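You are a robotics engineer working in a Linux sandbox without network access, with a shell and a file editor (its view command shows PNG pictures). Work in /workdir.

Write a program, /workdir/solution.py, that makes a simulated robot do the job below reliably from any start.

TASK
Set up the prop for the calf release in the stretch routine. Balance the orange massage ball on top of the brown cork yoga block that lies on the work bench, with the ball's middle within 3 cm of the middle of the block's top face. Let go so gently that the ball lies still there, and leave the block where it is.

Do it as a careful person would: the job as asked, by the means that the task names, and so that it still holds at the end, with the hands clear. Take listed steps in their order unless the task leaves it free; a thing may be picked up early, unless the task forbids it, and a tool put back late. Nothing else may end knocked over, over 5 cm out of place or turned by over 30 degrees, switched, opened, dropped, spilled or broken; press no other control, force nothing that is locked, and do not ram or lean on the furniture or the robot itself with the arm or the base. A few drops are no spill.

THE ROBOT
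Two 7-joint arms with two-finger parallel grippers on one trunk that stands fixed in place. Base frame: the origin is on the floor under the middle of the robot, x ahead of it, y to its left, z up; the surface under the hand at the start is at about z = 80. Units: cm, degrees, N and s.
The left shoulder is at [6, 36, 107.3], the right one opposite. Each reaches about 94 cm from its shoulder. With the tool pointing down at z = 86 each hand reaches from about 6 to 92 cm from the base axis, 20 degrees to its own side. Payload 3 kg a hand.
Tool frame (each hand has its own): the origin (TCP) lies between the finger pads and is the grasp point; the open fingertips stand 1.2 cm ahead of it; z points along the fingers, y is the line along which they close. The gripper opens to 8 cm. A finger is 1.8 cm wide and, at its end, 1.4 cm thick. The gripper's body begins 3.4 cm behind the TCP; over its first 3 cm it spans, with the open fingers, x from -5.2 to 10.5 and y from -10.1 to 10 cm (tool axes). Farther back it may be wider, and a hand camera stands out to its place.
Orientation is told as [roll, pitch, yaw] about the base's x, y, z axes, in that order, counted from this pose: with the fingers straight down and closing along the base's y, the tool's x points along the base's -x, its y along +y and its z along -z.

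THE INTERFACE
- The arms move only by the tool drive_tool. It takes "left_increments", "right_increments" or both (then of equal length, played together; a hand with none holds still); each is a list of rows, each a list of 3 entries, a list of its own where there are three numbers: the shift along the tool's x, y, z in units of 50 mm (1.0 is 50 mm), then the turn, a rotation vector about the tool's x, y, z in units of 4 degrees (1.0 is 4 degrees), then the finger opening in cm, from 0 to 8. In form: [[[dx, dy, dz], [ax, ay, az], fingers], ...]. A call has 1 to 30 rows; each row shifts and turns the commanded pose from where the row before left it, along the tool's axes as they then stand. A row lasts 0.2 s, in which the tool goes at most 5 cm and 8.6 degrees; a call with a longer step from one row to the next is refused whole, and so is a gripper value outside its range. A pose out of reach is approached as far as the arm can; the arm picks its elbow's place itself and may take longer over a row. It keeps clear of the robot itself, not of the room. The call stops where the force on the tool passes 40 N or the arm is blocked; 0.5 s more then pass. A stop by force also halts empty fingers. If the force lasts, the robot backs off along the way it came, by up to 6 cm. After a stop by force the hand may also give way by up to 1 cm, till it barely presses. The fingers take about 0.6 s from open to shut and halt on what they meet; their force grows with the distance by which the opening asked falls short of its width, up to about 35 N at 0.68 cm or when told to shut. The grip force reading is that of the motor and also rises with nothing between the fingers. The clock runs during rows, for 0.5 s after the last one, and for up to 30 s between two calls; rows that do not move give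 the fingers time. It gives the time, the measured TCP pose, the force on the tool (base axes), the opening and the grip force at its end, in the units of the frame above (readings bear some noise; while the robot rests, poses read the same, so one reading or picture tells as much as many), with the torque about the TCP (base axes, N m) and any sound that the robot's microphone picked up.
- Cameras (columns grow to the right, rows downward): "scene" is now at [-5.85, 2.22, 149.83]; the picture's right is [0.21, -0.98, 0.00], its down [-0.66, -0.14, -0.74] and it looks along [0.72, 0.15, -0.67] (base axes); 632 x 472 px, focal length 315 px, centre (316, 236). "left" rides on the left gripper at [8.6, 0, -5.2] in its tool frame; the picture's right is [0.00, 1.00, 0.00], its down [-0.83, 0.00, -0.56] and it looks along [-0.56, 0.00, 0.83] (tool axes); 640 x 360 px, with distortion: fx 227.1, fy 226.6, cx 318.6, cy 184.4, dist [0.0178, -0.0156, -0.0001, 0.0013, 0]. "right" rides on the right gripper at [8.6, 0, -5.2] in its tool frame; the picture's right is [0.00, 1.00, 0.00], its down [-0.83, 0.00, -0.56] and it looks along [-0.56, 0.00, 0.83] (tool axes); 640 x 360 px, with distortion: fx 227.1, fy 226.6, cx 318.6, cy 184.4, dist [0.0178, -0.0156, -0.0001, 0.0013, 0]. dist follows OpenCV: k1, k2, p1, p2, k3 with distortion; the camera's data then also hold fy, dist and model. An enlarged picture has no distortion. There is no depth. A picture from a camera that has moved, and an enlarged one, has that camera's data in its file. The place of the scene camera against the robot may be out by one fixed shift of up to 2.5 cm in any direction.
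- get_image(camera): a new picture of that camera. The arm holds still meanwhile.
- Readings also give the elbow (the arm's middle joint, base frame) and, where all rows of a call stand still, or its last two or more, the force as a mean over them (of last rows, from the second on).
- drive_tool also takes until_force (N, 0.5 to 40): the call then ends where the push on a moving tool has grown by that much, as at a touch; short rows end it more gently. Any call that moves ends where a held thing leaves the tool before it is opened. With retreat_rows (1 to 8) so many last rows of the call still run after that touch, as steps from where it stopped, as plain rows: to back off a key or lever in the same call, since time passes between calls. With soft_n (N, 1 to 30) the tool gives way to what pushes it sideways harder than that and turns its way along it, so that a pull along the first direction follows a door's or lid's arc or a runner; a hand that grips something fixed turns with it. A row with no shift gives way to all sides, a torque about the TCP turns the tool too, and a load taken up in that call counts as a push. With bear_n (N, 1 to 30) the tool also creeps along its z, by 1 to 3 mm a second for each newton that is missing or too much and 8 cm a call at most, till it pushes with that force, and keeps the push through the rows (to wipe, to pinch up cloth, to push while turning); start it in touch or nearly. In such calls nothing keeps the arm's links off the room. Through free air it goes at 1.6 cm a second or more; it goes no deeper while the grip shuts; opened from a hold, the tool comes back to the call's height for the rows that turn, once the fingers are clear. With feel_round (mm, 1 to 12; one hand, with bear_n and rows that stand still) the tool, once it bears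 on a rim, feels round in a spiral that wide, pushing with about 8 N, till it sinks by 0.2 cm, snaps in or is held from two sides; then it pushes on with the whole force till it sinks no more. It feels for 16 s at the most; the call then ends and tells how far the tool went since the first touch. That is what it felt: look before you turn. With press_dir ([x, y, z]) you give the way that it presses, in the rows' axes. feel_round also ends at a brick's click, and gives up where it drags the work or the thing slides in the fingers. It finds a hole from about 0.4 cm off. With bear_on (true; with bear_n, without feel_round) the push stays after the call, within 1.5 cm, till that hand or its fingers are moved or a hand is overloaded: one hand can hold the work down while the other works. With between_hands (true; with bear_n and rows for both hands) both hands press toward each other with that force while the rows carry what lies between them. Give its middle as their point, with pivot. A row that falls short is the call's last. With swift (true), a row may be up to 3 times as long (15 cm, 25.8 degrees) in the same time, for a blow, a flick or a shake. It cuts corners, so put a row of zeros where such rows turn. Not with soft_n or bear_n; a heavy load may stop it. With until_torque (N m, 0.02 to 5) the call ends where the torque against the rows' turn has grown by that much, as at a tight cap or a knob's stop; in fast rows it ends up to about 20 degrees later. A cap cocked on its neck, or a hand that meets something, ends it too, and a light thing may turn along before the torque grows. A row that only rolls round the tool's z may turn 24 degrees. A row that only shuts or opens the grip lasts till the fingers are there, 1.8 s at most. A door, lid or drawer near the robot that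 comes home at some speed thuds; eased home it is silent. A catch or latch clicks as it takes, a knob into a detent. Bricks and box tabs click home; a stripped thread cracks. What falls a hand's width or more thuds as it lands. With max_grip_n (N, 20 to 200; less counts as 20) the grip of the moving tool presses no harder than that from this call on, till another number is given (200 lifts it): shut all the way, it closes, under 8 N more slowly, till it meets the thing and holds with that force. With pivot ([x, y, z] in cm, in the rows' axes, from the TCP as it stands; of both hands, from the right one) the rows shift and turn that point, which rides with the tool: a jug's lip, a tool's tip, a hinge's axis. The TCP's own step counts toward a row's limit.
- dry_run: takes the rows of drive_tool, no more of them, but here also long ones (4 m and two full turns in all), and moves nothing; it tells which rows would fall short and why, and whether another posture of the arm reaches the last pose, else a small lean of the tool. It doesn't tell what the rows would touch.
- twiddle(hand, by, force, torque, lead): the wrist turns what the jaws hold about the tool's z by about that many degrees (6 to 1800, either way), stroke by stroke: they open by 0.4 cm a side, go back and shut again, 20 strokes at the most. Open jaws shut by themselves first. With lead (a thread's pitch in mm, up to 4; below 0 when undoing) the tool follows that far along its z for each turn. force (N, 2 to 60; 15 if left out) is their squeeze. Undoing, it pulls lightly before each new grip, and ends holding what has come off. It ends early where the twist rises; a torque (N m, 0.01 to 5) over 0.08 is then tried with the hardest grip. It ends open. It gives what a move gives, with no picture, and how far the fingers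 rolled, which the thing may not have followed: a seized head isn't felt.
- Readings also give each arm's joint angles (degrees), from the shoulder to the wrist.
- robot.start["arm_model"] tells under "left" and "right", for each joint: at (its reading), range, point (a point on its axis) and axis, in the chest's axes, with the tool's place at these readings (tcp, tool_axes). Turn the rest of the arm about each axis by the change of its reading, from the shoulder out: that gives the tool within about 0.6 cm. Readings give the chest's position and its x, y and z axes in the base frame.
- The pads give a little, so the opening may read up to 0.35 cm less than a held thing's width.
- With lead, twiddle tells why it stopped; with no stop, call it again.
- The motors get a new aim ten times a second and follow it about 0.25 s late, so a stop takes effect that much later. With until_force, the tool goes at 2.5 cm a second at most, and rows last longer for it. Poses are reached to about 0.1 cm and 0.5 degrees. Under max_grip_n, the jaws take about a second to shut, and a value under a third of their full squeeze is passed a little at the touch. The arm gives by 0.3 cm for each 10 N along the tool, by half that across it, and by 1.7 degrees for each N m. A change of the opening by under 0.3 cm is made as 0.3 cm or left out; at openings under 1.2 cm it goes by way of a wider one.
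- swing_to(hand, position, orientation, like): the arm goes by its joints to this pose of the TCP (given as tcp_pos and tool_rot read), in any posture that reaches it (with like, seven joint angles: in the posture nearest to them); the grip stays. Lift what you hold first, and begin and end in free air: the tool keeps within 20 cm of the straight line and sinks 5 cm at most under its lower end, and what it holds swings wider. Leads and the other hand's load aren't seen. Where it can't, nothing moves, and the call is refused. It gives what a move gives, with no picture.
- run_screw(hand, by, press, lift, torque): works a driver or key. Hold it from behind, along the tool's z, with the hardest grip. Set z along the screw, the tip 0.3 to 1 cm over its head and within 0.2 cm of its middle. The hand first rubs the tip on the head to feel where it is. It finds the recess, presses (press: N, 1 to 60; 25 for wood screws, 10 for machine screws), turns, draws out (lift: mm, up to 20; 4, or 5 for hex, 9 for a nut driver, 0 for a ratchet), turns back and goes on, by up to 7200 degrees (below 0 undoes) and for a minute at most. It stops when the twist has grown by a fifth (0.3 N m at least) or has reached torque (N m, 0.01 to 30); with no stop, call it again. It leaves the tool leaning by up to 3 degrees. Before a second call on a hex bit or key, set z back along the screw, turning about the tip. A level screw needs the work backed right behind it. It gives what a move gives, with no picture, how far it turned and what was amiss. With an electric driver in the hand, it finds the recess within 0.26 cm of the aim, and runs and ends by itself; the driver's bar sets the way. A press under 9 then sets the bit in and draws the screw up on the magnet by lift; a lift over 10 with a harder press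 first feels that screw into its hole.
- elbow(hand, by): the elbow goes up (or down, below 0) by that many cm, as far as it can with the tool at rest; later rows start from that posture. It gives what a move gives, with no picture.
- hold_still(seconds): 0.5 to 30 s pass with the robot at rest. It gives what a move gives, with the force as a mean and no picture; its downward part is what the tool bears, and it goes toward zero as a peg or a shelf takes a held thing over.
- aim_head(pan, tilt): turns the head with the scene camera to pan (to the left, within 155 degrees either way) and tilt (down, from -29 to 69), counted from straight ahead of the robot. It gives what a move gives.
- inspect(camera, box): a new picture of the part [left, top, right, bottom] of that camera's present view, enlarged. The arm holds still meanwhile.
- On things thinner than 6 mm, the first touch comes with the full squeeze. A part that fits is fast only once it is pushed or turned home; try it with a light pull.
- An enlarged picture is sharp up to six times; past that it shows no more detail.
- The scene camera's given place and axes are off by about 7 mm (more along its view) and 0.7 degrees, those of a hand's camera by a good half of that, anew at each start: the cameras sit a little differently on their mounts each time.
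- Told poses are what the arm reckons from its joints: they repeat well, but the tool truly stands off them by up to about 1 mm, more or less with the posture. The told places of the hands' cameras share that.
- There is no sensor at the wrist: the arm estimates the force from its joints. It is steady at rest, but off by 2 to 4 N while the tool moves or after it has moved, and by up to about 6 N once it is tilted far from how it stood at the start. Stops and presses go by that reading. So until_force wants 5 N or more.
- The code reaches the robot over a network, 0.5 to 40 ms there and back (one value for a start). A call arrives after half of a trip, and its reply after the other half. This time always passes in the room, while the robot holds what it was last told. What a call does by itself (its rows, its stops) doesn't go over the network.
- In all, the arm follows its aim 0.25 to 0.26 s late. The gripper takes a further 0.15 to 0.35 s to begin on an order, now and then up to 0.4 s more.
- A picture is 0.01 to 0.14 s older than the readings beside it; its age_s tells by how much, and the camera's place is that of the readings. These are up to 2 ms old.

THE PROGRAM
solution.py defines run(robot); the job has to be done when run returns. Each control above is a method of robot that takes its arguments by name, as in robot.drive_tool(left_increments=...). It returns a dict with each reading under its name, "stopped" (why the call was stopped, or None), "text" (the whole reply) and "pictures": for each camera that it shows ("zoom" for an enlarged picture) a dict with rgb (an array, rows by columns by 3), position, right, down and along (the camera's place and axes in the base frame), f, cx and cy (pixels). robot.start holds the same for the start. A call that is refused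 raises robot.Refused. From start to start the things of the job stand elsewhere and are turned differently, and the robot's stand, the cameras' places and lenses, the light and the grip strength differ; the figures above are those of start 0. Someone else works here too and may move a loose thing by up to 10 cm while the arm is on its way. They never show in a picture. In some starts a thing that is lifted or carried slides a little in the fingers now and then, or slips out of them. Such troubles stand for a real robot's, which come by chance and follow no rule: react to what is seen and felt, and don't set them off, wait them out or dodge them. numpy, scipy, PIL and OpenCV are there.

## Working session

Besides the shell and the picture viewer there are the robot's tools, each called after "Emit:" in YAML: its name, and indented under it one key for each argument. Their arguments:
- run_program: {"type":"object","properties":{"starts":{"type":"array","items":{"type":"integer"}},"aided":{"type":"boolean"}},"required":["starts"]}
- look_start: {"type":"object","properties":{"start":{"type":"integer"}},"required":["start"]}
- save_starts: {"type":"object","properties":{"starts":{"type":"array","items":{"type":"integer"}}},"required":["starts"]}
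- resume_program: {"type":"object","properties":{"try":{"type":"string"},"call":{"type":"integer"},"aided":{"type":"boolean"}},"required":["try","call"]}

Start 0 reads:
time: 0.0
left_tcp_pos: [48.86, 23.41, 113.51]
left_tool_rot: [0.0, 0.0, 0.0]
left_ft_force: [0.0, 0.0, 0.0]
left_moment: [0.0, 0.0, 0.0]
left_gripper_width: 8.02
left_grasp_force: 0.0
left_joint angles: [8.1, -20.1, 7.4, 130.2, 2.7, 69.7, 14.1]
left_elbow: [2.69, 35.4, 139.8]
right_tcp_pos: [58.98, -22.53, 105.34]
right_tool_rot: [0.0, -0.1, 0.0]
right_ft_force: [0.0, 0.0, 0.0]
right_moment: [0.0, 0.0, 0.0]
right_gripper_width: 8.02
right_grasp_force: 0.0
right_joint angles: [10.0, 0.8, 4.4, 120.2, -0.1, 58.9, 14.4]
right_elbow: [14.5, -33.91, 138.82]
chest position: [0.0, -0.01, 107.3]
chest axes: [[1.0, 0.0, 0.0], [0.0, 1.0, 0.0], [0.0, 0.0, 1.0]]
head pan, tilt: [11.9, 42.4]
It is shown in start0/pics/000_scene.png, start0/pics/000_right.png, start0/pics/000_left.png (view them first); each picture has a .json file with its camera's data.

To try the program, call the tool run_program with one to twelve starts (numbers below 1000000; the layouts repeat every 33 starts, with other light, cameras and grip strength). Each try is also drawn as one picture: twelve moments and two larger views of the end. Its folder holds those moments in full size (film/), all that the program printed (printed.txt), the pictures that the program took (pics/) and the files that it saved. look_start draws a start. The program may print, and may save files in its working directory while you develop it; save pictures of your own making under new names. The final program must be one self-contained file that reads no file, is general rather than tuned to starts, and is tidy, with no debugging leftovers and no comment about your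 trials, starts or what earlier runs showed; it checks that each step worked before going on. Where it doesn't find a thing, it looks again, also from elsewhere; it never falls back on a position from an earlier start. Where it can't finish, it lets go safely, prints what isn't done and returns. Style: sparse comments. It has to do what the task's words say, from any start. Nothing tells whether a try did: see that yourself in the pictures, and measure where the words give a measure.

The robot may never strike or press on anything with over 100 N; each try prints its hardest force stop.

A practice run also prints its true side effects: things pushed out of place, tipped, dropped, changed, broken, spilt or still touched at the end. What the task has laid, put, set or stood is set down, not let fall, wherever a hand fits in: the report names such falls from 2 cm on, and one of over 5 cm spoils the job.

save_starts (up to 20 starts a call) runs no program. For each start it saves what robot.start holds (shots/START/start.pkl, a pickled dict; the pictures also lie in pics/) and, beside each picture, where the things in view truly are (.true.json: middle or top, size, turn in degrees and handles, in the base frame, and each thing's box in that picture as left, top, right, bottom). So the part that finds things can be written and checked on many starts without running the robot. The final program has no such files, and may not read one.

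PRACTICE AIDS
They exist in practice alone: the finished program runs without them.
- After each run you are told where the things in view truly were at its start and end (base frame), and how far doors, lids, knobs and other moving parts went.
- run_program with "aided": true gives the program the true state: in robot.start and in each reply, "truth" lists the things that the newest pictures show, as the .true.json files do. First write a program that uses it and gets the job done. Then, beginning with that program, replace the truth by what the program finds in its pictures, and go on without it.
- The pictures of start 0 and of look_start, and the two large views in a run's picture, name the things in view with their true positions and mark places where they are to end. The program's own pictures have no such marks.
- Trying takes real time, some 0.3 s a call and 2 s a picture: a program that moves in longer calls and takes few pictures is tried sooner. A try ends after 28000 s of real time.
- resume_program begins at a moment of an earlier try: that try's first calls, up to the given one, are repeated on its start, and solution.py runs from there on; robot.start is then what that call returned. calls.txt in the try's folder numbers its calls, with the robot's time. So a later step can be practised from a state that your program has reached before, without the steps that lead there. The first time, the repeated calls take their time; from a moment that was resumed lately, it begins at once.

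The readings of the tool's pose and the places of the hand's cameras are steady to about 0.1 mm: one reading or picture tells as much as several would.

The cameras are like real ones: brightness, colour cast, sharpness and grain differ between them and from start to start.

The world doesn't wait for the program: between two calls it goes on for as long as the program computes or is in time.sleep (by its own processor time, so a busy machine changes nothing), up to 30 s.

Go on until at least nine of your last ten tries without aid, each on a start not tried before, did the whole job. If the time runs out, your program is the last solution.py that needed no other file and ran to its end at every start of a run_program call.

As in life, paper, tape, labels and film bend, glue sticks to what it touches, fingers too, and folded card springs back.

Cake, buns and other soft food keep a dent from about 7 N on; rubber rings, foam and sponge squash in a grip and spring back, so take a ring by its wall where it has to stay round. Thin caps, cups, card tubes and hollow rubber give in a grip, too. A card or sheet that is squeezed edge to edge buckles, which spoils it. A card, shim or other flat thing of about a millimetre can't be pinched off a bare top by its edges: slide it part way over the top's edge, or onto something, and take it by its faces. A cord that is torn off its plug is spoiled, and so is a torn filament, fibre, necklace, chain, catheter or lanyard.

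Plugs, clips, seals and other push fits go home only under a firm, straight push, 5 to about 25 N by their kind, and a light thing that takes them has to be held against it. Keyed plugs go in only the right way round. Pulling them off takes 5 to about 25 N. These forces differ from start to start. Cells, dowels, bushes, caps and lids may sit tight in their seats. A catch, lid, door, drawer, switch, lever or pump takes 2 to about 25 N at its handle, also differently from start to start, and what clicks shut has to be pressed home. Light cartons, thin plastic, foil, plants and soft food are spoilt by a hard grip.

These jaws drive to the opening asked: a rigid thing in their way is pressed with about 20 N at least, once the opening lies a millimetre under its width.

```bash
cd /workdir; ls -laR . | head -50; cat start0/pics/*.json
```

```text
.:
total 16
drwxr-xr-x  4 agent agent 4096 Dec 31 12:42 .
drwxr-xr-x 22 root  root  4096 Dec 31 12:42 ..
drwxr-xr-x  2 agent agent 4096 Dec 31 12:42 pics
drwxr-xr-x  3 agent agent 4096 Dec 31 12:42 start0

./pics:
total 8
drwxr-xr-x 2 agent agent 4096 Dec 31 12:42 .
drwxr-xr-x 4 agent agent 4096 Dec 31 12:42 ..

./start0:
total 12
drwxr-xr-x 3 agent agent 4096 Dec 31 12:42 .
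drwxr-xr-x 4 agent agent 4096 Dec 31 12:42 ..
drwxr-xr-x 2 agent agent 4096 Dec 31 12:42 pics

./start0/pics:
total 1012
drwxr-xr-x 2 agent agent   4096 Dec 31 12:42 .
drwxr-xr-x 3 agent agent   4096 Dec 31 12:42 ..
-rw-r--r-- 1 agent agent    273 Jan  1  1970 000_left.json
-rw-r--r-- 1 agent agent 291671 Jan  1  1970 000_left.png
-rw-r--r-- 1 agent agent    273 Jan  1  1970 000_right.json
-rw-r--r-- 1 agent agent 286609 Jan  1  1970 000_right.png
-rw-r--r-- 1 agent agent    194 Jan  1  1970 000_scene.json
-rw-r--r-- 1 agent agent 433868 Jan  1  1970 000_scene.png
{"position": [40.17, 23.47, 118.77], "right": [-0.0013, 1.0, -0.0018], "down": [0.8267, 0.0022, 0.5627], "along": [0.5627, -0.0007, -0.8267], "f": 227.1, "cx": 318.6, "cy": 184.4, "fy": 226.6, "dist": [0.0178, -0.0156, -0.0001, 0.0013, 0], "model": "radial", "age_s": 0.03}{"position": [50.3, -22.48, 110.3], "right": [-0.0008, 1.0, -0.0014], "down": [0.8258, 0.0013, 0.5638], "along": [0.5638, -0.0007, -0.8258], "f": 227.1, "cx": 318.6, "cy": 184.4, "fy": 226.6, "dist": [0.0178, -0.0156, -0.0001, 0.0013, 0], "model": "radial", "age_s": 0.025}{"position": [-5.85, 2.22, 149.83], "right": [0.2058, -0.9786, 0.0], "down": [-0.6604, -0.1389, -0.738], "along": [0.7222, 0.1519, -0.6748], "f": 314.6, "cx": 316.0, "cy": 236.0, "age_s": 0.033}
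```

View /workdir/start0/pics/000_scene.png

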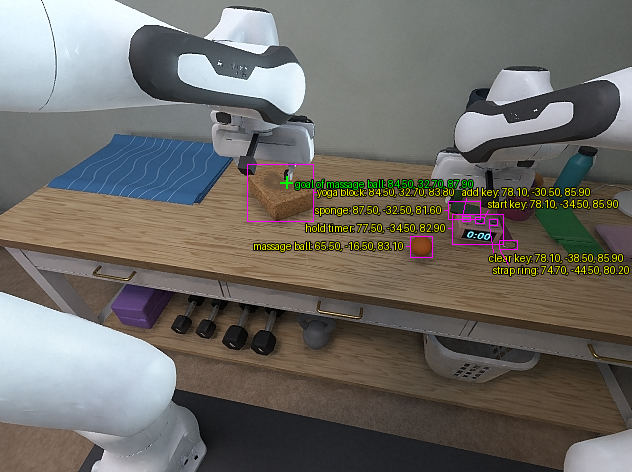

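View /workdir/start0/pics/000_right.png

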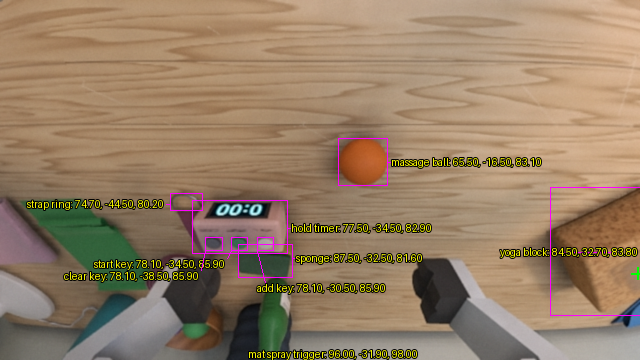

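View /workdir/start0/pics/000_left.png

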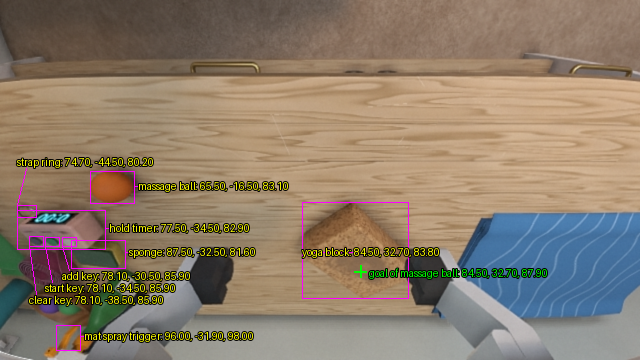

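Emit:
save_starts:
  starts: [0,1,2,3,4,5,6,7,8,9,10,11,12,13,14,15,16,17,18,19]

```text
shots/0: start.pkl, pics/000_scene.true.json, pics/000_right.true.json, pics/000_left.true.json
shots/1: start.pkl, pics/000_scene.true.json, pics/000_right.true.json, pics/000_left.true.json
shots/2: start.pkl, pics/000_scene.true.json, pics/000_right.true.json, pics/000_left.true.json
shots/3: start.pkl, pics/000_scene.true.json, pics/000_right.true.json, pics/000_left.true.json
shots/4: start.pkl, pics/000_scene.true.json, pics/000_right.true.json, pics/000_left.true.json
shots/5: start.pkl, pics/000_scene.true.json, pics/000_right.true.json, pics/000_left.true.json
shots/6: start.pkl, pics/000_scene.true.json, pics/000_right.true.json, pics/000_left.true.json
shots/7: start.pkl, pics/000_scene.true.json, pics/000_right.true.json, pics/000_left.true.json
shots/8: start.pkl, pics/000_scene.true.json, pics/000_right.true.json, pics/000_left.true.json
shots/9: start.pkl, pics/000_scene.true.json, pics/000_right.true.json, pics/000_left.true.json
shots/10: start.pkl, pics/000_scene.true.json, pics/000_right.true.json, pics/000_left.true.json
shots/11: start.pkl, pics/000_scene.true.json, pics/000_right.true.json, pics/000_left.true.json
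shots/12: start.pkl, pics/000_scene.true.json, pics/000_right.true.json, pics/000_left.true.json
shots/13: start.pkl, pics/000_scene.true.json, pics/000_right.true.json, pics/000_left.true.json
shots/14: start.pkl, pics/000_scene.true.json, pics/000_right.true.json, pics/000_left.true.json
shots/15: start.pkl, pics/000_scene.true.json, pics/000_right.true.json, pics/000_left.true.json
shots/16: start.pkl, pics/000_scene.true.json, pics/000_right.true.json, pics/000_left.true.json
shots/17: start.pkl, pics/000_scene.true.json, pics/000_right.true.json, pics/000_left.true.json
shots/18: start.pkl, pics/000_scene.true.json, pics/000_right.true.json, pics/000_left.true.json
shots/19: start.pkl, pics/000_scene.true.json, pics/000_right.true.json, pics/000_left.true.json
```

```bash
cd /workdir; ls . shots shots/0 shots/0/pics; cat shots/0/pics/000_scene.true.json; echo; python3 -c "
import pickle
s=pickle.load(open('shots/0/start.pkl','rb'))
for k,v in s.items():
    if k=='pictures':
        for c,p in v.items(): print(c,{a:(b if a!='rgb' else b.shape) for a,b in p.items()})
    else: print(k,repr(v))
"; nproc; python3 -c "import cv2,scipy,numpy;print(cv2.__version__,scipy.__version__,numpy.__version__)"; python3 --version
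```

```text
.:
pics
shots
start0

shots:
0
1
10
11
12
13
14
15
16
17
18
19
2
3
4
5
6
7
8
9

shots/0:
pics
start.pkl

shots/0/pics:
000_left.json
000_left.png
000_left.true.json
000_right.json
000_right.png
000_right.true.json
000_scene.json
000_scene.png
000_scene.true.json
{"time_s": 0.0, "things": [{"name": "massage ball", "centre": [65.5, -16.5, 83.1], "size": [6.3, 6.3, 6.3], "yaw": 137.0, "tilt": 0, "foot_top_z": [80.0, 86.3], "box": [410, 236, 432, 257]}, {"name": "yoga block", "centre": [84.5, 32.7, 83.8], "size": [22.8, 15.2, 7.6], "yaw": -138.0, "tilt": 0, "foot_top_z": [80.0, 87.6], "box": [247, 164, 313, 221]}, {"name": "add key", "centre": [78.1, -30.5, 85.9], "moves": "slides", "axis": [0.0, 0.0, -1.0], "now": -0.0, "shut_open": [0.0, 0.2], "box": [462, 216, 470, 221]}, {"name": "start key", "centre": [78.1, -34.5, 85.9], "moves": "slides", "axis": [0.0, 0.0, -1.0], "now": -0.0, "shut_open": [0.0, 0.2], "box": [475, 217, 484, 223]}, {"name": "hold timer", "centre": [77.5, -34.5, 82.9], "size": [13.0, 7.0, 5.8], "yaw": -90.0, "tilt": 0, "foot_top_z": [80.0, 85.8], "box": [452, 214, 503, 244]}, {"name": "clear key", "centre": [78.1, -38.5, 85.9], "moves": "slides", "axis": [0.0, 0.0, -1.0], "now": -0.0, "shut_open": [0.0, 0.2], "box": [489, 219, 497, 225]}, {"name": "strap ring", "centre": [74.7, -44.5, 80.2], "size": [3.7, 5.3, 0.6], "yaw": 0.0, "tilt": 0, "foot_top_z": [79.9, 80.5], "box": [499, 240, 517, 249]}, {"name": "sponge", "centre": [87.5, -32.5, 81.6], "corners": [[85.3, -27.6, 80.3], [83.8, -36.4, 80.3], [89.7, -37.4, 81.7], [91.2, -28.6, 82.9]], "top_z": 83.2, "box": [448, 201, 480, 219]}, {"name": "mat spray trigger", "centre": [96.0, -31.9, 98.0], "handles": [[95.3, -32.0, 97.5]], "moves": "turns", "axis": [0.14, -0.99, 0.0], "pivot": [96.4, -31.9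, 100.3], "now": -0.0, "shut_open": [0.0, 20.0]}]}
stopped None
text 'time: 0.0\nleft_tcp_pos: [48.86, 23.41, 113.51]\nleft_tool_rot: [0.0, 0.0, 0.0]\nleft_ft_force: [0.0, 0.0, 0.0]\nleft_moment: [0.0, 0.0, 0.0]\nleft_gripper_width: 8.02\nleft_grasp_force: 0.0\nleft_joint angles: [8.1, -20.1, 7.4, 130.2, 2.7, 69.7, 14.1]\nleft_elbow: [2.69, 35.4, 139.8]\nright_tcp_pos: [58.98, -22.53, 105.34]\nright_tool_rot: [0.0, -0.1, 0.0]\nright_ft_force: [0.0, 0.0, 0.0]\nright_moment: [0.0, 0.0, 0.0]\nright_gripper_width: 8.02\nright_grasp_force: 0.0\nright_joint angles: [10.0, 0.8, 4.4, 120.2, -0.1, 58.9, 14.4]\nright_elbow: [14.5, -33.91, 138.82]\nchest position: [0.0, -0.01, 107.3]\nchest axes: [[1.0, 0.0, 0.0], [0.0, 1.0, 0.0], [0.0, 0.0, 1.0]]\nhead pan, tilt: [11.9, 42.4]'
time 0.0
left_tcp_pos [48.86, 23.41, 113.51]
left_tool_rot [0.0, 0.0, 0.0]
left_ft_force [0.0, 0.0, 0.0]
left_moment [0.0, 0.0, 0.0]
left_gripper_width 8.02
left_grasp_force 0.0
left_joint angles [8.1, -20.1, 7.4, 130.2, 2.7, 69.7, 14.1]
left_elbow [2.69, 35.4, 139.8]
right_tcp_pos [58.98, -22.53, 105.34]
right_tool_rot [0.0, -0.1, 0.0]
right_ft_force [0.0, 0.0, 0.0]
right_moment [0.0, 0.0, 0.0]
right_gripper_width 8.02
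right_grasp_force 0.0
right_joint angles [10.0, 0.8, 4.4, 120.2, -0.1, 58.9, 14.4]
right_elbow [14.5, -33.91, 138.82]
chest position [0.0, -0.01, 107.3]
chest axes [[1.0, 0.0, 0.0], [0.0, 1.0, 0.0], [0.0, 0.0, 1.0]]
head pan, tilt [11.9, 42.4]
scene {'position': array([ -5.85,   2.22, 149.83]), 'right': array([ 0.2058, -0.9786,  0.    ]), 'down': array([-0.6604, -0.1389, -0.738 ]), 'along': array([ 0.7222,  0.1519, -0.6748]), 'f': 314.6, 'cx': 316.0, 'cy': 236.0, 'age_s': 0.033, 'rgb': (472, 632, 3)}
right {'position': array([ 50.3 , -22.48, 110.3 ]), 'right': array([-8.0e-04,  1.0e+00, -1.4e-03]), 'down': array([0.8258, 0.0013, 0.5638]), 'along': array([ 5.638e-01, -7.000e-04, -8.258e-01]), 'f': 227.1, 'cx': 318.6, 'cy': 184.4, 'fy': 226.6, 'dist': array([ 0.0178, -0.0156, -0.0001,  0.0013,  0.    ]), 'model': 'radial', 'age_s': 0.025, 'rgb': (360, 640, 3)}
left {'position': array([ 40.17,  23.47, 118.77]), 'right': array([-0.0013,  1.    , -0.0018]), 'down': array([0.8267, 0.0022, 0.5627]), 'along': array([ 5.627e-01, -7.000e-04, -8.267e-01]), 'f': 227.1, 'cx': 318.6, 'cy': 184.4, 'fy': 226.6, 'dist': array([ 0.0178, -0.0156, -0.0001,  0.0013,  0.    ]), 'model': 'radial', 'age_s': 0.03, 'rgb': (360, 640, 3)}
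arm_model {'left': {'at': [8.13, -20.1, 7.35, 130.24, 2.72, 69.72, 14.12], 'range': [[-164.0, 164.0], [-99.0, 99.0], [-164.0, 164.0], [6.0, 174.0], [-164.0, 164.0], [-33.0, 179.0], [-209.0, 119.0]], 'point': [[6.0, 36.0, 0.0], [6.0, 36.0, 0.0], [-4.75, 37.54, 29.68], [2.71, 35.4, 32.49], [40.32, 25.55, 26.91], [40.32, 25.55, 26.91], [48.85, 23.4, 16.21]], 'axis': [[0.0, 0.0, -1.0], [0.1414, 0.99, 0.0], [0.3402, -0.0486, -0.9391], [0.2592, 0.9648, 0.044], [-0.9097, 0.2286, 0.3465], [0.2436, 0.9699, -0.0005], [0.0001, 0.0005, 1.0]], 'slides': [False, False, False, False, False, False, False], 'tcp': [48.85, 23.4, 6.21], 'tool_axes': [[-1.0, -0.0003, 0.0001], [-0.0003, 1.0, -0.0005], [-0.0001, -0.0005, -1.0]]}, 'right': {'at': [9.95, 0.85, 4.37, 120.22, -0.11, 58.87, 14.41], 'range': [[-164.0, 164.0], [-99.0, 99.0], [-164.0, 164.0], [6.0, 174.0], [-164.0, 164.0], [-33.0, 179.0], [-209.0, 119.0]], 'point': [[6.0, -36.0, 0.0], [6.0, -36.0, 0.0], [6.46, -35.92, 31.6], [14.45, -33.88, 31.47], [50.44, -24.67, 18.73], [50.44, -24.67, 18.73], [58.98, -22.49, 8.04]], 'axis': [[0.0, 0.0, 1.0], [-0.1729, 0.9849, 0.0], [0.0146, 0.0026, 0.9999], [-0.2475, 0.9689, 0.0011], [0.8298, 0.2126, -0.516], [-0.2484, 0.9687, -0.0005], [0.0012, -0.0002, -1.0]], 'slides': [False, False, False, False, False, False, False], 'tcp': [58.99, -22.49, -1.96], 'tool_axes': [[-1.0, 0.0004, -0.0012], [0.0004, 1.0, -0.0002], [0.0012, -0.0002, -1.0]]}}
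2
4.12.0 1.16.1 2.3.5
Python 3.13.15
```

Emit:
save_starts:
  starts: [20,21,22,23,24,25,26,27,28,29,30,31,32]

```text
shots/20: start.pkl, pics/000_scene.true.json, pics/000_right.true.json, pics/000_left.true.json
shots/21: start.pkl, pics/000_scene.true.json, pics/000_right.true.json, pics/000_left.true.json
shots/22: start.pkl, pics/000_scene.true.json, pics/000_right.true.json, pics/000_left.true.json
shots/23: start.pkl, pics/000_scene.true.json, pics/000_right.true.json, pics/000_left.true.json
shots/24: start.pkl, pics/000_scene.true.json, pics/000_right.true.json, pics/000_left.true.json
shots/25: start.pkl, pics/000_scene.true.json, pics/000_right.true.json, pics/000_left.true.json
shots/26: start.pkl, pics/000_scene.true.json, pics/000_right.true.json, pics/000_left.true.json
shots/27: start.pkl, pics/000_scene.true.json, pics/000_right.true.json, pics/000_left.true.json
shots/28: start.pkl, pics/000_scene.true.json, pics/000_right.true.json, pics/000_left.true.json
shots/29: start.pkl, pics/000_scene.true.json, pics/000_right.true.json, pics/000_left.true.json
shots/30: start.pkl, pics/000_scene.true.json, pics/000_right.true.json, pics/000_left.true.json
shots/31: start.pkl, pics/000_scene.true.json, pics/000_right.true.json, pics/000_left.true.json
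shots/32: start.pkl, pics/000_scene.true.json, pics/000_right.true.json, pics/000_left.true.json
```

```bash
cd /workdir; cat > dev_list.py <<'E'
import pickle,json,glob,os,sys
import numpy as np
for s in sorted(int(d) for d in os.listdir('shots')):
    st=pickle.load(open(f'shots/{s}/start.pkl','rb'))
    T={};seen={}
    for c in ['scene','left','right']:
        for t in json.load(open(f'shots/{s}/pics/000_{c}.true.json'))['things']:
            T[t['name']]=t; seen.setdefault(t['name'],'');seen[t['name']]+=c[0]
    b=T.get('massage ball');k=T.get('yoga block')
    print(s,'ball',b and (b['centre'],b['size'][0],seen['massage ball']),'blk',k and (k['centre'],k['size'],k['yaw'],k['tilt'],k['foot_top_z'],seen['yoga block']),'L',st['left_tcp_pos'],st['left_tool_rot'],'R',st['right_tcp_pos'],st['right_tool_rot'],st['chest position'],st['head pan, tilt'])
    print('     ',[n for n in T if n not in('massage ball','yoga block')])
E
python3 dev_list.py
```

```text
0 ball ([65.5, -16.5, 83.1], 6.3, 'slr') blk ([84.5, 32.7, 83.8], [22.8, 15.2, 7.6], -138.0, 0, [80.0, 87.6], 'slr') L [48.86, 23.41, 113.51] [0.0, 0.0, 0.0] R [58.98, -22.53, 105.34] [0.0, -0.1, 0.0] [0.0, -0.01, 107.3] [11.9, 42.4]
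      ['add key', 'start key', 'hold timer', 'clear key', 'strap ring', 'sponge', 'mat spray trigger']
1 ball ([57.3, -30.7, 83.1], 6.3, 'slr') blk ([93.6, 9.1, 83.8], [22.8, 15.2, 7.6], -29.0, 0, [80.0, 87.6], 'slr') L [58.23, 18.21, 115.13] [0.0, -0.1, 0.0] R [52.95, -26.93, 112.14] [0.0, 0.0, 0.0] [-0.01, 0.01, 107.3] [-3.6, 35.2]
      ['add key', 'start key', 'hold timer', 'clear key']
2 ball ([89.7, -11.6, 83.1], 6.3, 'slr') blk ([92.9, 15.2, 83.8], [22.8, 15.2, 7.6], 134.0, 0, [80.0, 87.6], 'slr') L [52.8, 24.13, 115.07] [0.0, 0.0, 0.0] R [52.25, -24.3, 109.93] [0.0, 0.0, 0.0] [-0.01, 0.01, 107.29] [0.3, 43.1]
      ['add key', 'start key', 'hold timer', 'clear key']
3 ball ([65.2, -28.3, 83.1], 6.3, 'slr') blk ([68.4, 4.6, 83.8], [22.8, 15.2, 7.6], -53.0, 0, [80.0, 87.6], 'slr') L [58.07, 10.31, 113.17] [0.0, 0.0, 0.0] R [45.76, -24.77, 107.22] [0.0, 0.1, -0.1] [-0.02, -0.01, 107.29] [3.1, 48.1]
      ['add key', 'start key', 'hold timer', 'clear key', 'strap ring']
4 ball ([50.7, -12.2, 83.1], 6.3, 'slr') blk ([74.4, 9.9, 83.8], [22.8, 15.2, 7.6], -73.0, 0, [80.0, 87.6], 'slr') L [59.25, 24.31, 113.71] [0.0, 0.0, 0.0] R [63.47, -26.22, 114.88] [0.0, 0.0, 0.0] [0.01, 0.01, 107.29] [-15.5, 33.9]
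      ['add key', 'start key', 'hold timer', 'clear key', 'mat spray trigger', 'sponge']
5 ball ([64.8, -6.3, 83.1], 6.3, 'slr') blk ([91.4, 22.4, 83.8], [22.8, 15.2, 7.6], 158.0, 0, [80.0, 87.6], 'slr') L [57.0, 25.49, 110.54] [0.0, 0.0, 0.0] R [61.67, -18.28, 107.25] [0.0, -0.1, 0.0] [0.02, 0.01, 107.32] [-9.1, 30.4]
      ['add key', 'start key', 'hold timer', 'clear key', 'mat spray trigger', 'sponge', 'strap ring']
6 ball ([55.8, -17.4, 83.1], 6.3, 'slr') blk ([77.2, 22.5, 83.8], [22.8, 15.2, 7.6], -42.0, 0, [80.0, 87.6], 'slr') L [48.45, 24.06, 105.4] [-0.2, 0.0, 0.1] R [49.57, -16.11, 105.88] [0.0, 0.0, 0.0] [0.01, 0.01, 107.32] [-2.8, 39.8]
      ['add key', 'start key', 'hold timer', 'clear key']
7 ball ([81.6, 2.5, 83.1], 6.3, 'slr') blk ([84.3, 30.0, 83.8], [22.8, 15.2, 7.6], 44.0, 0, [80.0, 87.6], 'slr') L [43.64, 32.49, 108.43] [0.0, 0.0, 0.0] R [58.39, -11.87, 107.67] [0.0, 0.0, 0.0] [0.0, -0.0, 107.29] [12.4, 34.8]
      ['add key', 'start key', 'hold timer', 'clear key', 'mat spray trigger', 'sponge']
8 ball ([66.6, -16.0, 83.1], 6.3, 'slr') blk ([86.0, 6.9, 83.8], [22.8, 15.2, 7.6], -110.0, 0, [80.0, 87.6], 'slr') L [54.24, 20.76, 106.67] [0.0, 0.0, 0.0] R [51.97, -22.84, 112.36] [0.0, 0.0, -0.1] [-0.0, -0.03, 107.3] [8.0, 40.3]
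      ['add key', 'start key', 'hold timer', 'clear key']
9 ball ([71.1, -23.1, 83.1], 6.3, 'slr') blk ([96.4, 21.7, 83.8], [22.8, 15.2, 7.6], -18.0, 0, [80.0, 87.6], 'slr') L [65.5, 19.7, 112.21] [0.0, -0.1, 0.1] R [55.08, -22.32, 115.05] [0.0, 0.0, 0.1] [0.0, -0.01, 107.29] [-11.1, 45.5]
      ['add key', 'start key', 'hold timer', 'clear key']
10 ball ([61.4, 12.4, 83.1], 6.3, 'slr') blk ([84.2, 24.5, 83.8], [22.8, 15.2, 7.6], 55.0, 0, [80.0, 87.6], 'slr') L [46.45, 36.9, 112.79] [0.0, 0.0, 0.0] R [62.94, -10.48, 113.31] [0.0, 0.0, -0.1] [0.01, -0.0, 107.3] [-1.5, 29.3]
      ['add key', 'start key', 'hold timer']
11 ball ([62.6, -15.6, 83.1], 6.3, 'slr') blk ([89.4, 9.8, 83.8], [22.8, 15.2, 7.6], -37.0, 0, [80.0, 87.6], 'slr') L [52.7, 15.24, 109.56] [0.0, 0.0, 0.0] R [54.37, -31.45, 113.31] [0.0, -0.1, 0.0] [-0.0, 0.01, 107.31] [-4.2, 41.1]
      ['add key', 'start key', 'clear key', 'hold timer', 'strap ring', 'mat spray trigger']
12 ball ([86.0, 1.9, 83.1], 6.3, 'slr') blk ([76.6, 36.4, 83.8], [22.8, 15.2, 7.6], -64.0, 0, [80.0, 87.6], 'slr') L [51.73, 31.54, 114.98] [0.0, 0.0, 0.0] R [51.28, -5.1, 112.8] [0.0, 0.0, 0.1] [0.01, 0.0, 107.29] [8.9, 38.4]
      []
13 ball ([48.5, -27.0, 83.1], 6.3, 'slr') blk ([70.2, 4.0, 83.8], [22.8, 15.2, 7.6], 166.0, 0, [80.0, 87.6], 'slr') L [63.25, 11.35, 113.7] [0.0, 0.0, 0.0] R [52.11, -39.2, 109.24] [0.0, 0.0, 0.0] [0.0, -0.01, 107.3] [-9.8, 52.8]
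      ['start key', 'add key', 'clear key', 'hold timer', 'strap ring', 'mat spray trigger', 'sponge']
14 ball ([53.5, 1.0, 83.1], 6.3, 'slr') blk ([79.7, 43.9, 83.8], [22.8, 15.2, 7.6], 159.0, 0, [80.0, 87.6], 'slr') L [36.39, 37.46, 106.64] [0.0, 0.0, 0.0] R [40.66, -5.39, 108.23] [0.1, 0.0, 0.1] [0.0, -0.01, 107.29] [7.0, 49.9]
      []
15 ball ([77.1, -4.1, 83.1], 6.3, 'slr') blk ([78.5, 11.9, 83.8], [22.8, 15.2, 7.6], -179.0, 0, [80.0, 87.6], 'slr') L [47.83, 20.47, 105.69] [0.0, 0.0, 0.0] R [52.93, -21.79, 114.48] [0.0, 0.1, 0.1] [-0.02, -0.01, 107.3] [9.5, 48.1]
      ['add key']
16 ball ([66.9, -26.0, 83.1], 6.3, 'slr') blk ([78.3, 17.0, 83.8], [22.8, 15.2, 7.6], 122.0, 0, [80.0, 87.6], 'slr') L [58.33, 16.02, 110.27] [0.0, 0.0, 0.0] R [52.9, -24.23, 113.58] [0.0, 0.0, 0.0] [0.01, -0.01, 107.3] [-10.4, 49.1]
      ['add key', 'start key', 'clear key', 'hold timer']
17 ball ([66.5, 9.3, 83.1], 6.3, 'slr') blk ([87.2, 17.1, 83.8], [22.8, 15.2, 7.6], -84.0, 0, [80.0, 87.6], 'slr') L [52.52, 35.28, 113.05] [0.0, 0.0, 0.0] R [57.47, -14.64, 106.77] [0.0, 0.0, 0.0] [-0.01, -0.0, 107.29] [23.2, 42.1]
      ['add key', 'start key', 'hold timer', 'clear key', 'middle bench drawer']
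18 ball ([69.3, -6.2, 83.1], 6.3, 'slr') blk ([85.4, 39.4, 83.8], [22.8, 15.2, 7.6], 49.0, 0, [80.0, 87.6], 'slr') L [41.78, 31.74, 106.62] [0.0, 0.0, 0.0] R [52.43, -8.59, 114.84] [0.0, 0.0, 0.1] [-0.01, -0.01, 107.29] [15.4, 31.6]
      []
19 ball ([59.1, -27.2, 83.1], 6.3, 'slr') blk ([78.3, 24.0, 83.8], [22.8, 15.2, 7.6], 1.0, 0, [80.0, 87.6], 'slr') L [52.96, 21.14, 115.09] [0.0, 0.0, 0.0] R [51.77, -28.06, 110.01] [0.0, 0.0, 0.0] [-0.0, -0.01, 107.3] [-2.8, 36.8]
      ['add key', 'start key', 'hold timer', 'clear key']
20 ball ([76.0, 12.6, 83.1], 6.3, 'slr') blk ([72.7, 30.3, 83.8], [22.8, 15.2, 7.6], 23.0, 0, [80.0, 87.6], 'slr') L [45.58, 42.4, 107.21] [-0.1, 0.0, 0.1] R [67.38, -4.24, 109.22] [0.0, 0.0, 0.0] [0.01, -0.0, 107.3] [29.4, 34.0]
      ['add key', 'middle bench drawer', 'start key', 'mat spray trigger']
21 ball ([51.1, -14.3, 83.1], 6.3, 'slr') blk ([69.1, 13.4, 83.8], [22.8, 15.2, 7.6], 176.0, 0, [80.0, 87.6], 'slr') L [56.57, 19.04, 106.09] [0.0, 0.1, 0.0] R [62.82, -27.7, 113.91] [0.0, 0.1, 0.1] [-0.01, -0.0, 107.3] [14.7, 41.3]
      ['add key', 'start key', 'clear key', 'mat spray trigger', 'hold timer', 'sponge', 'strap ring', 'mat spray', 'middle bench drawer']
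22 ball ([55.8, -3.8, 83.1], 6.3, 'slr') blk ([75.4, 24.7, 83.8], [22.8, 15.2, 7.6], 160.0, 0, [80.0, 87.6], 'slr') L [50.3, 31.6, 111.73] [0.0, 0.0, 0.0] R [51.88, -11.79, 106.91] [0.0, 0.0, 0.0] [0.02, 0.02, 107.31] [2.9, 46.3]
      ['add key', 'start key', 'hold timer']
23 ball ([94.6, -9.9, 83.1], 6.3, 'slr') blk ([84.6, 7.2, 83.8], [22.8, 15.2, 7.6], -3.0, 0, [80.0, 87.6], 'slr') L [50.86, 16.15, 105.11] [0.0, 0.0, 0.0] R [47.83, -26.71, 113.71] [0.0, 0.0, 0.0] [-0.02, -0.01, 107.28] [-3.0, 24.4]
      []
24 ball ([63.2, -21.7, 83.1], 6.3, 'slr') blk ([81.3, 35.0, 83.8], [22.8, 15.2, 7.6], 173.0, 0, [80.0, 87.6], 'slr') L [57.24, 31.9, 107.36] [0.0, 0.1, 0.0] R [56.71, -17.4, 110.73] [0.0, 0.0, 0.0] [0.02, 0.0, 107.31] [5.8, 42.1]
      ['add key', 'start key', 'hold timer', 'clear key', 'mat spray trigger', 'sponge']
25 ball ([60.1, -40.3, 83.1], 6.3, 'slr') blk ([86.1, 11.9, 83.8], [22.8, 15.2, 7.6], -42.0, 0, [80.0, 87.6], 'slr') L [50.34, 12.96, 113.3] [0.0, 0.0, 0.0] R [54.23, -39.9, 108.66] [0.0, 0.0, -0.1] [-0.01, 0.0, 107.3] [3.7, 28.8]
      ['add key', 'start key', 'clear key', 'hold timer', 'strap ring']
26 ball ([87.2, -18.0, 83.1], 6.3, 'slr') blk ([68.5, 24.3, 83.8], [22.8, 15.2, 7.6], 47.0, 0, [80.0, 87.6], 'slr') L [49.86, 18.55, 105.12] [0.0, -0.1, 0.0] R [49.02, -21.06, 111.42] [0.0, 0.0, 0.0] [0.0, -0.0, 107.3] [3.8, 50.8]
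      ['add key', 'start key', 'hold timer', 'clear key']
27 ball ([66.2, -42.9, 83.1], 6.3, 'slr') blk ([82.1, 15.2, 83.8], [22.8, 15.2, 7.6], -167.0, 0, [80.0, 87.6], 'slr') L [57.77, 10.1, 108.03] [0.0, 0.1, -0.1] R [49.12, -26.38, 114.66] [0.0, 0.0, 0.0] [-0.0, -0.01, 107.3] [5.1, 35.4]
      []
28 ball ([69.9, 6.2, 83.1], 6.3, 'slr') blk ([93.7, 25.6, 83.8], [22.8, 15.2, 7.6], -172.0, 0, [80.0, 87.6], 'slr') L [48.27, 32.32, 114.31] [0.1, -0.1, -0.1] R [54.78, -11.52, 107.23] [0.0, 0.0, 0.0] [0.01, 0.0, 107.31] [-7.5, 49.6]
      ['add key', 'start key', 'hold timer', 'middle bench drawer', 'clear key']
29 ball ([56.4, -5.6, 83.1], 6.3, 'slr') blk ([78.2, 12.7, 83.8], [22.8, 15.2, 7.6], -48.0, 0, [80.0, 87.6], 'slr') L [49.93, 24.11, 112.59] [0.0, 0.0, 0.0] R [51.1, -17.57, 110.87] [0.0, 0.0, 0.0] [0.0, -0.0, 107.3] [1.3, 50.4]
      ['mat spray trigger', 'add key', 'start key', 'clear key', 'hold timer', 'sponge', 'mat spray', 'strap ring', 'stretch strap', 'foam roller']
30 ball ([55.2, -11.6, 83.1], 6.3, 'slr') blk ([87.9, 36.5, 83.8], [22.8, 15.2, 7.6], 29.0, 0, [80.0, 87.6], 'slr') L [45.18, 30.5, 105.88] [0.0, 0.0, 0.0] R [66.25, -18.04, 112.53] [0.0, 0.0, 0.0] [0.0, -0.01, 107.3] [-2.0, 31.1]
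      ['add key', 'start key', 'clear key', 'hold timer', 'mat spray trigger', 'sponge', 'strap ring', 'mat spray']
31 ball ([63.2, -7.1, 83.1], 6.3, 'slr') blk ([96.8, 22.0, 83.8], [22.8, 15.2, 7.6], 125.0, 0, [80.0, 87.6], 'slr') L [46.84, 30.73, 105.54] [0.0, -0.1, -0.1] R [48.65, -18.0, 105.26] [0.0, 0.0, 0.0] [-0.01, 0.01, 107.31] [-4.1, 32.3]
      []
32 ball ([50.7, 8.1, 83.1], 6.3, 'slr') blk ([91.7, 21.0, 83.8], [22.8, 15.2, 7.6], -89.0, 0, [80.0, 87.6], 'slr') L [58.56, 35.15, 109.1] [0.0, -0.1, 0.0] R [64.86, -18.83, 109.36] [0.0, 0.0, 0.1] [-0.0, -0.0, 107.32] [-12.9, 36.9]
      ['add key', 'start key', 'mat spray trigger', 'hold timer', 'clear key', 'sponge', 'mat spray', 'middle bench drawer']
```

```bash
cd /workdir; cat > dev_mont.py <<'E'
import sys,cv2,numpy as np
def montage(files,out,cols=3,scale=1.0,labels=None):
    ims=[]
    for i,f in enumerate(files):
        im=cv2.imread(f) if isinstance(f,str) else f
        if ims: im=cv2.resize(im,(ims[0].shape[1],ims[0].shape[0]),interpolation=cv2.INTER_AREA)
        else: im=cv2.resize(im,None,fx=scale,fy=scale,interpolation=cv2.INTER_AREA)
        cv2.putText(im,labels[i] if labels else (f if isinstance(f,str) else str(i))[-28:],(4,14),0,0.45,(0,255,255),1)
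        ims.append(im)
    while len(ims)%cols: ims.append(ims[0]*0)
    cv2.imwrite(out,np.vstack([np.hstack(ims[i:i+cols]) for i in range(0,len(ims),cols)]))
if __name__=='__main__':
    montage(sys.argv[4:],sys.argv[1],int(sys.argv[2]),float(sys.argv[3]))
E
python3 dev_mont.py pics/m1.jpg 3 1 $(for i in 1 2 3 9 12 14 15 20 23; do echo shots/$i/pics/000_scene.png; done)
python3 dev_mont.py pics/m2.jpg 3 1 $(for i in 1 2 3 9 12 14 15 20 23 26 28 31; do echo shots/$i/pics/000_left.png; done)
```

```text
(no output)
```

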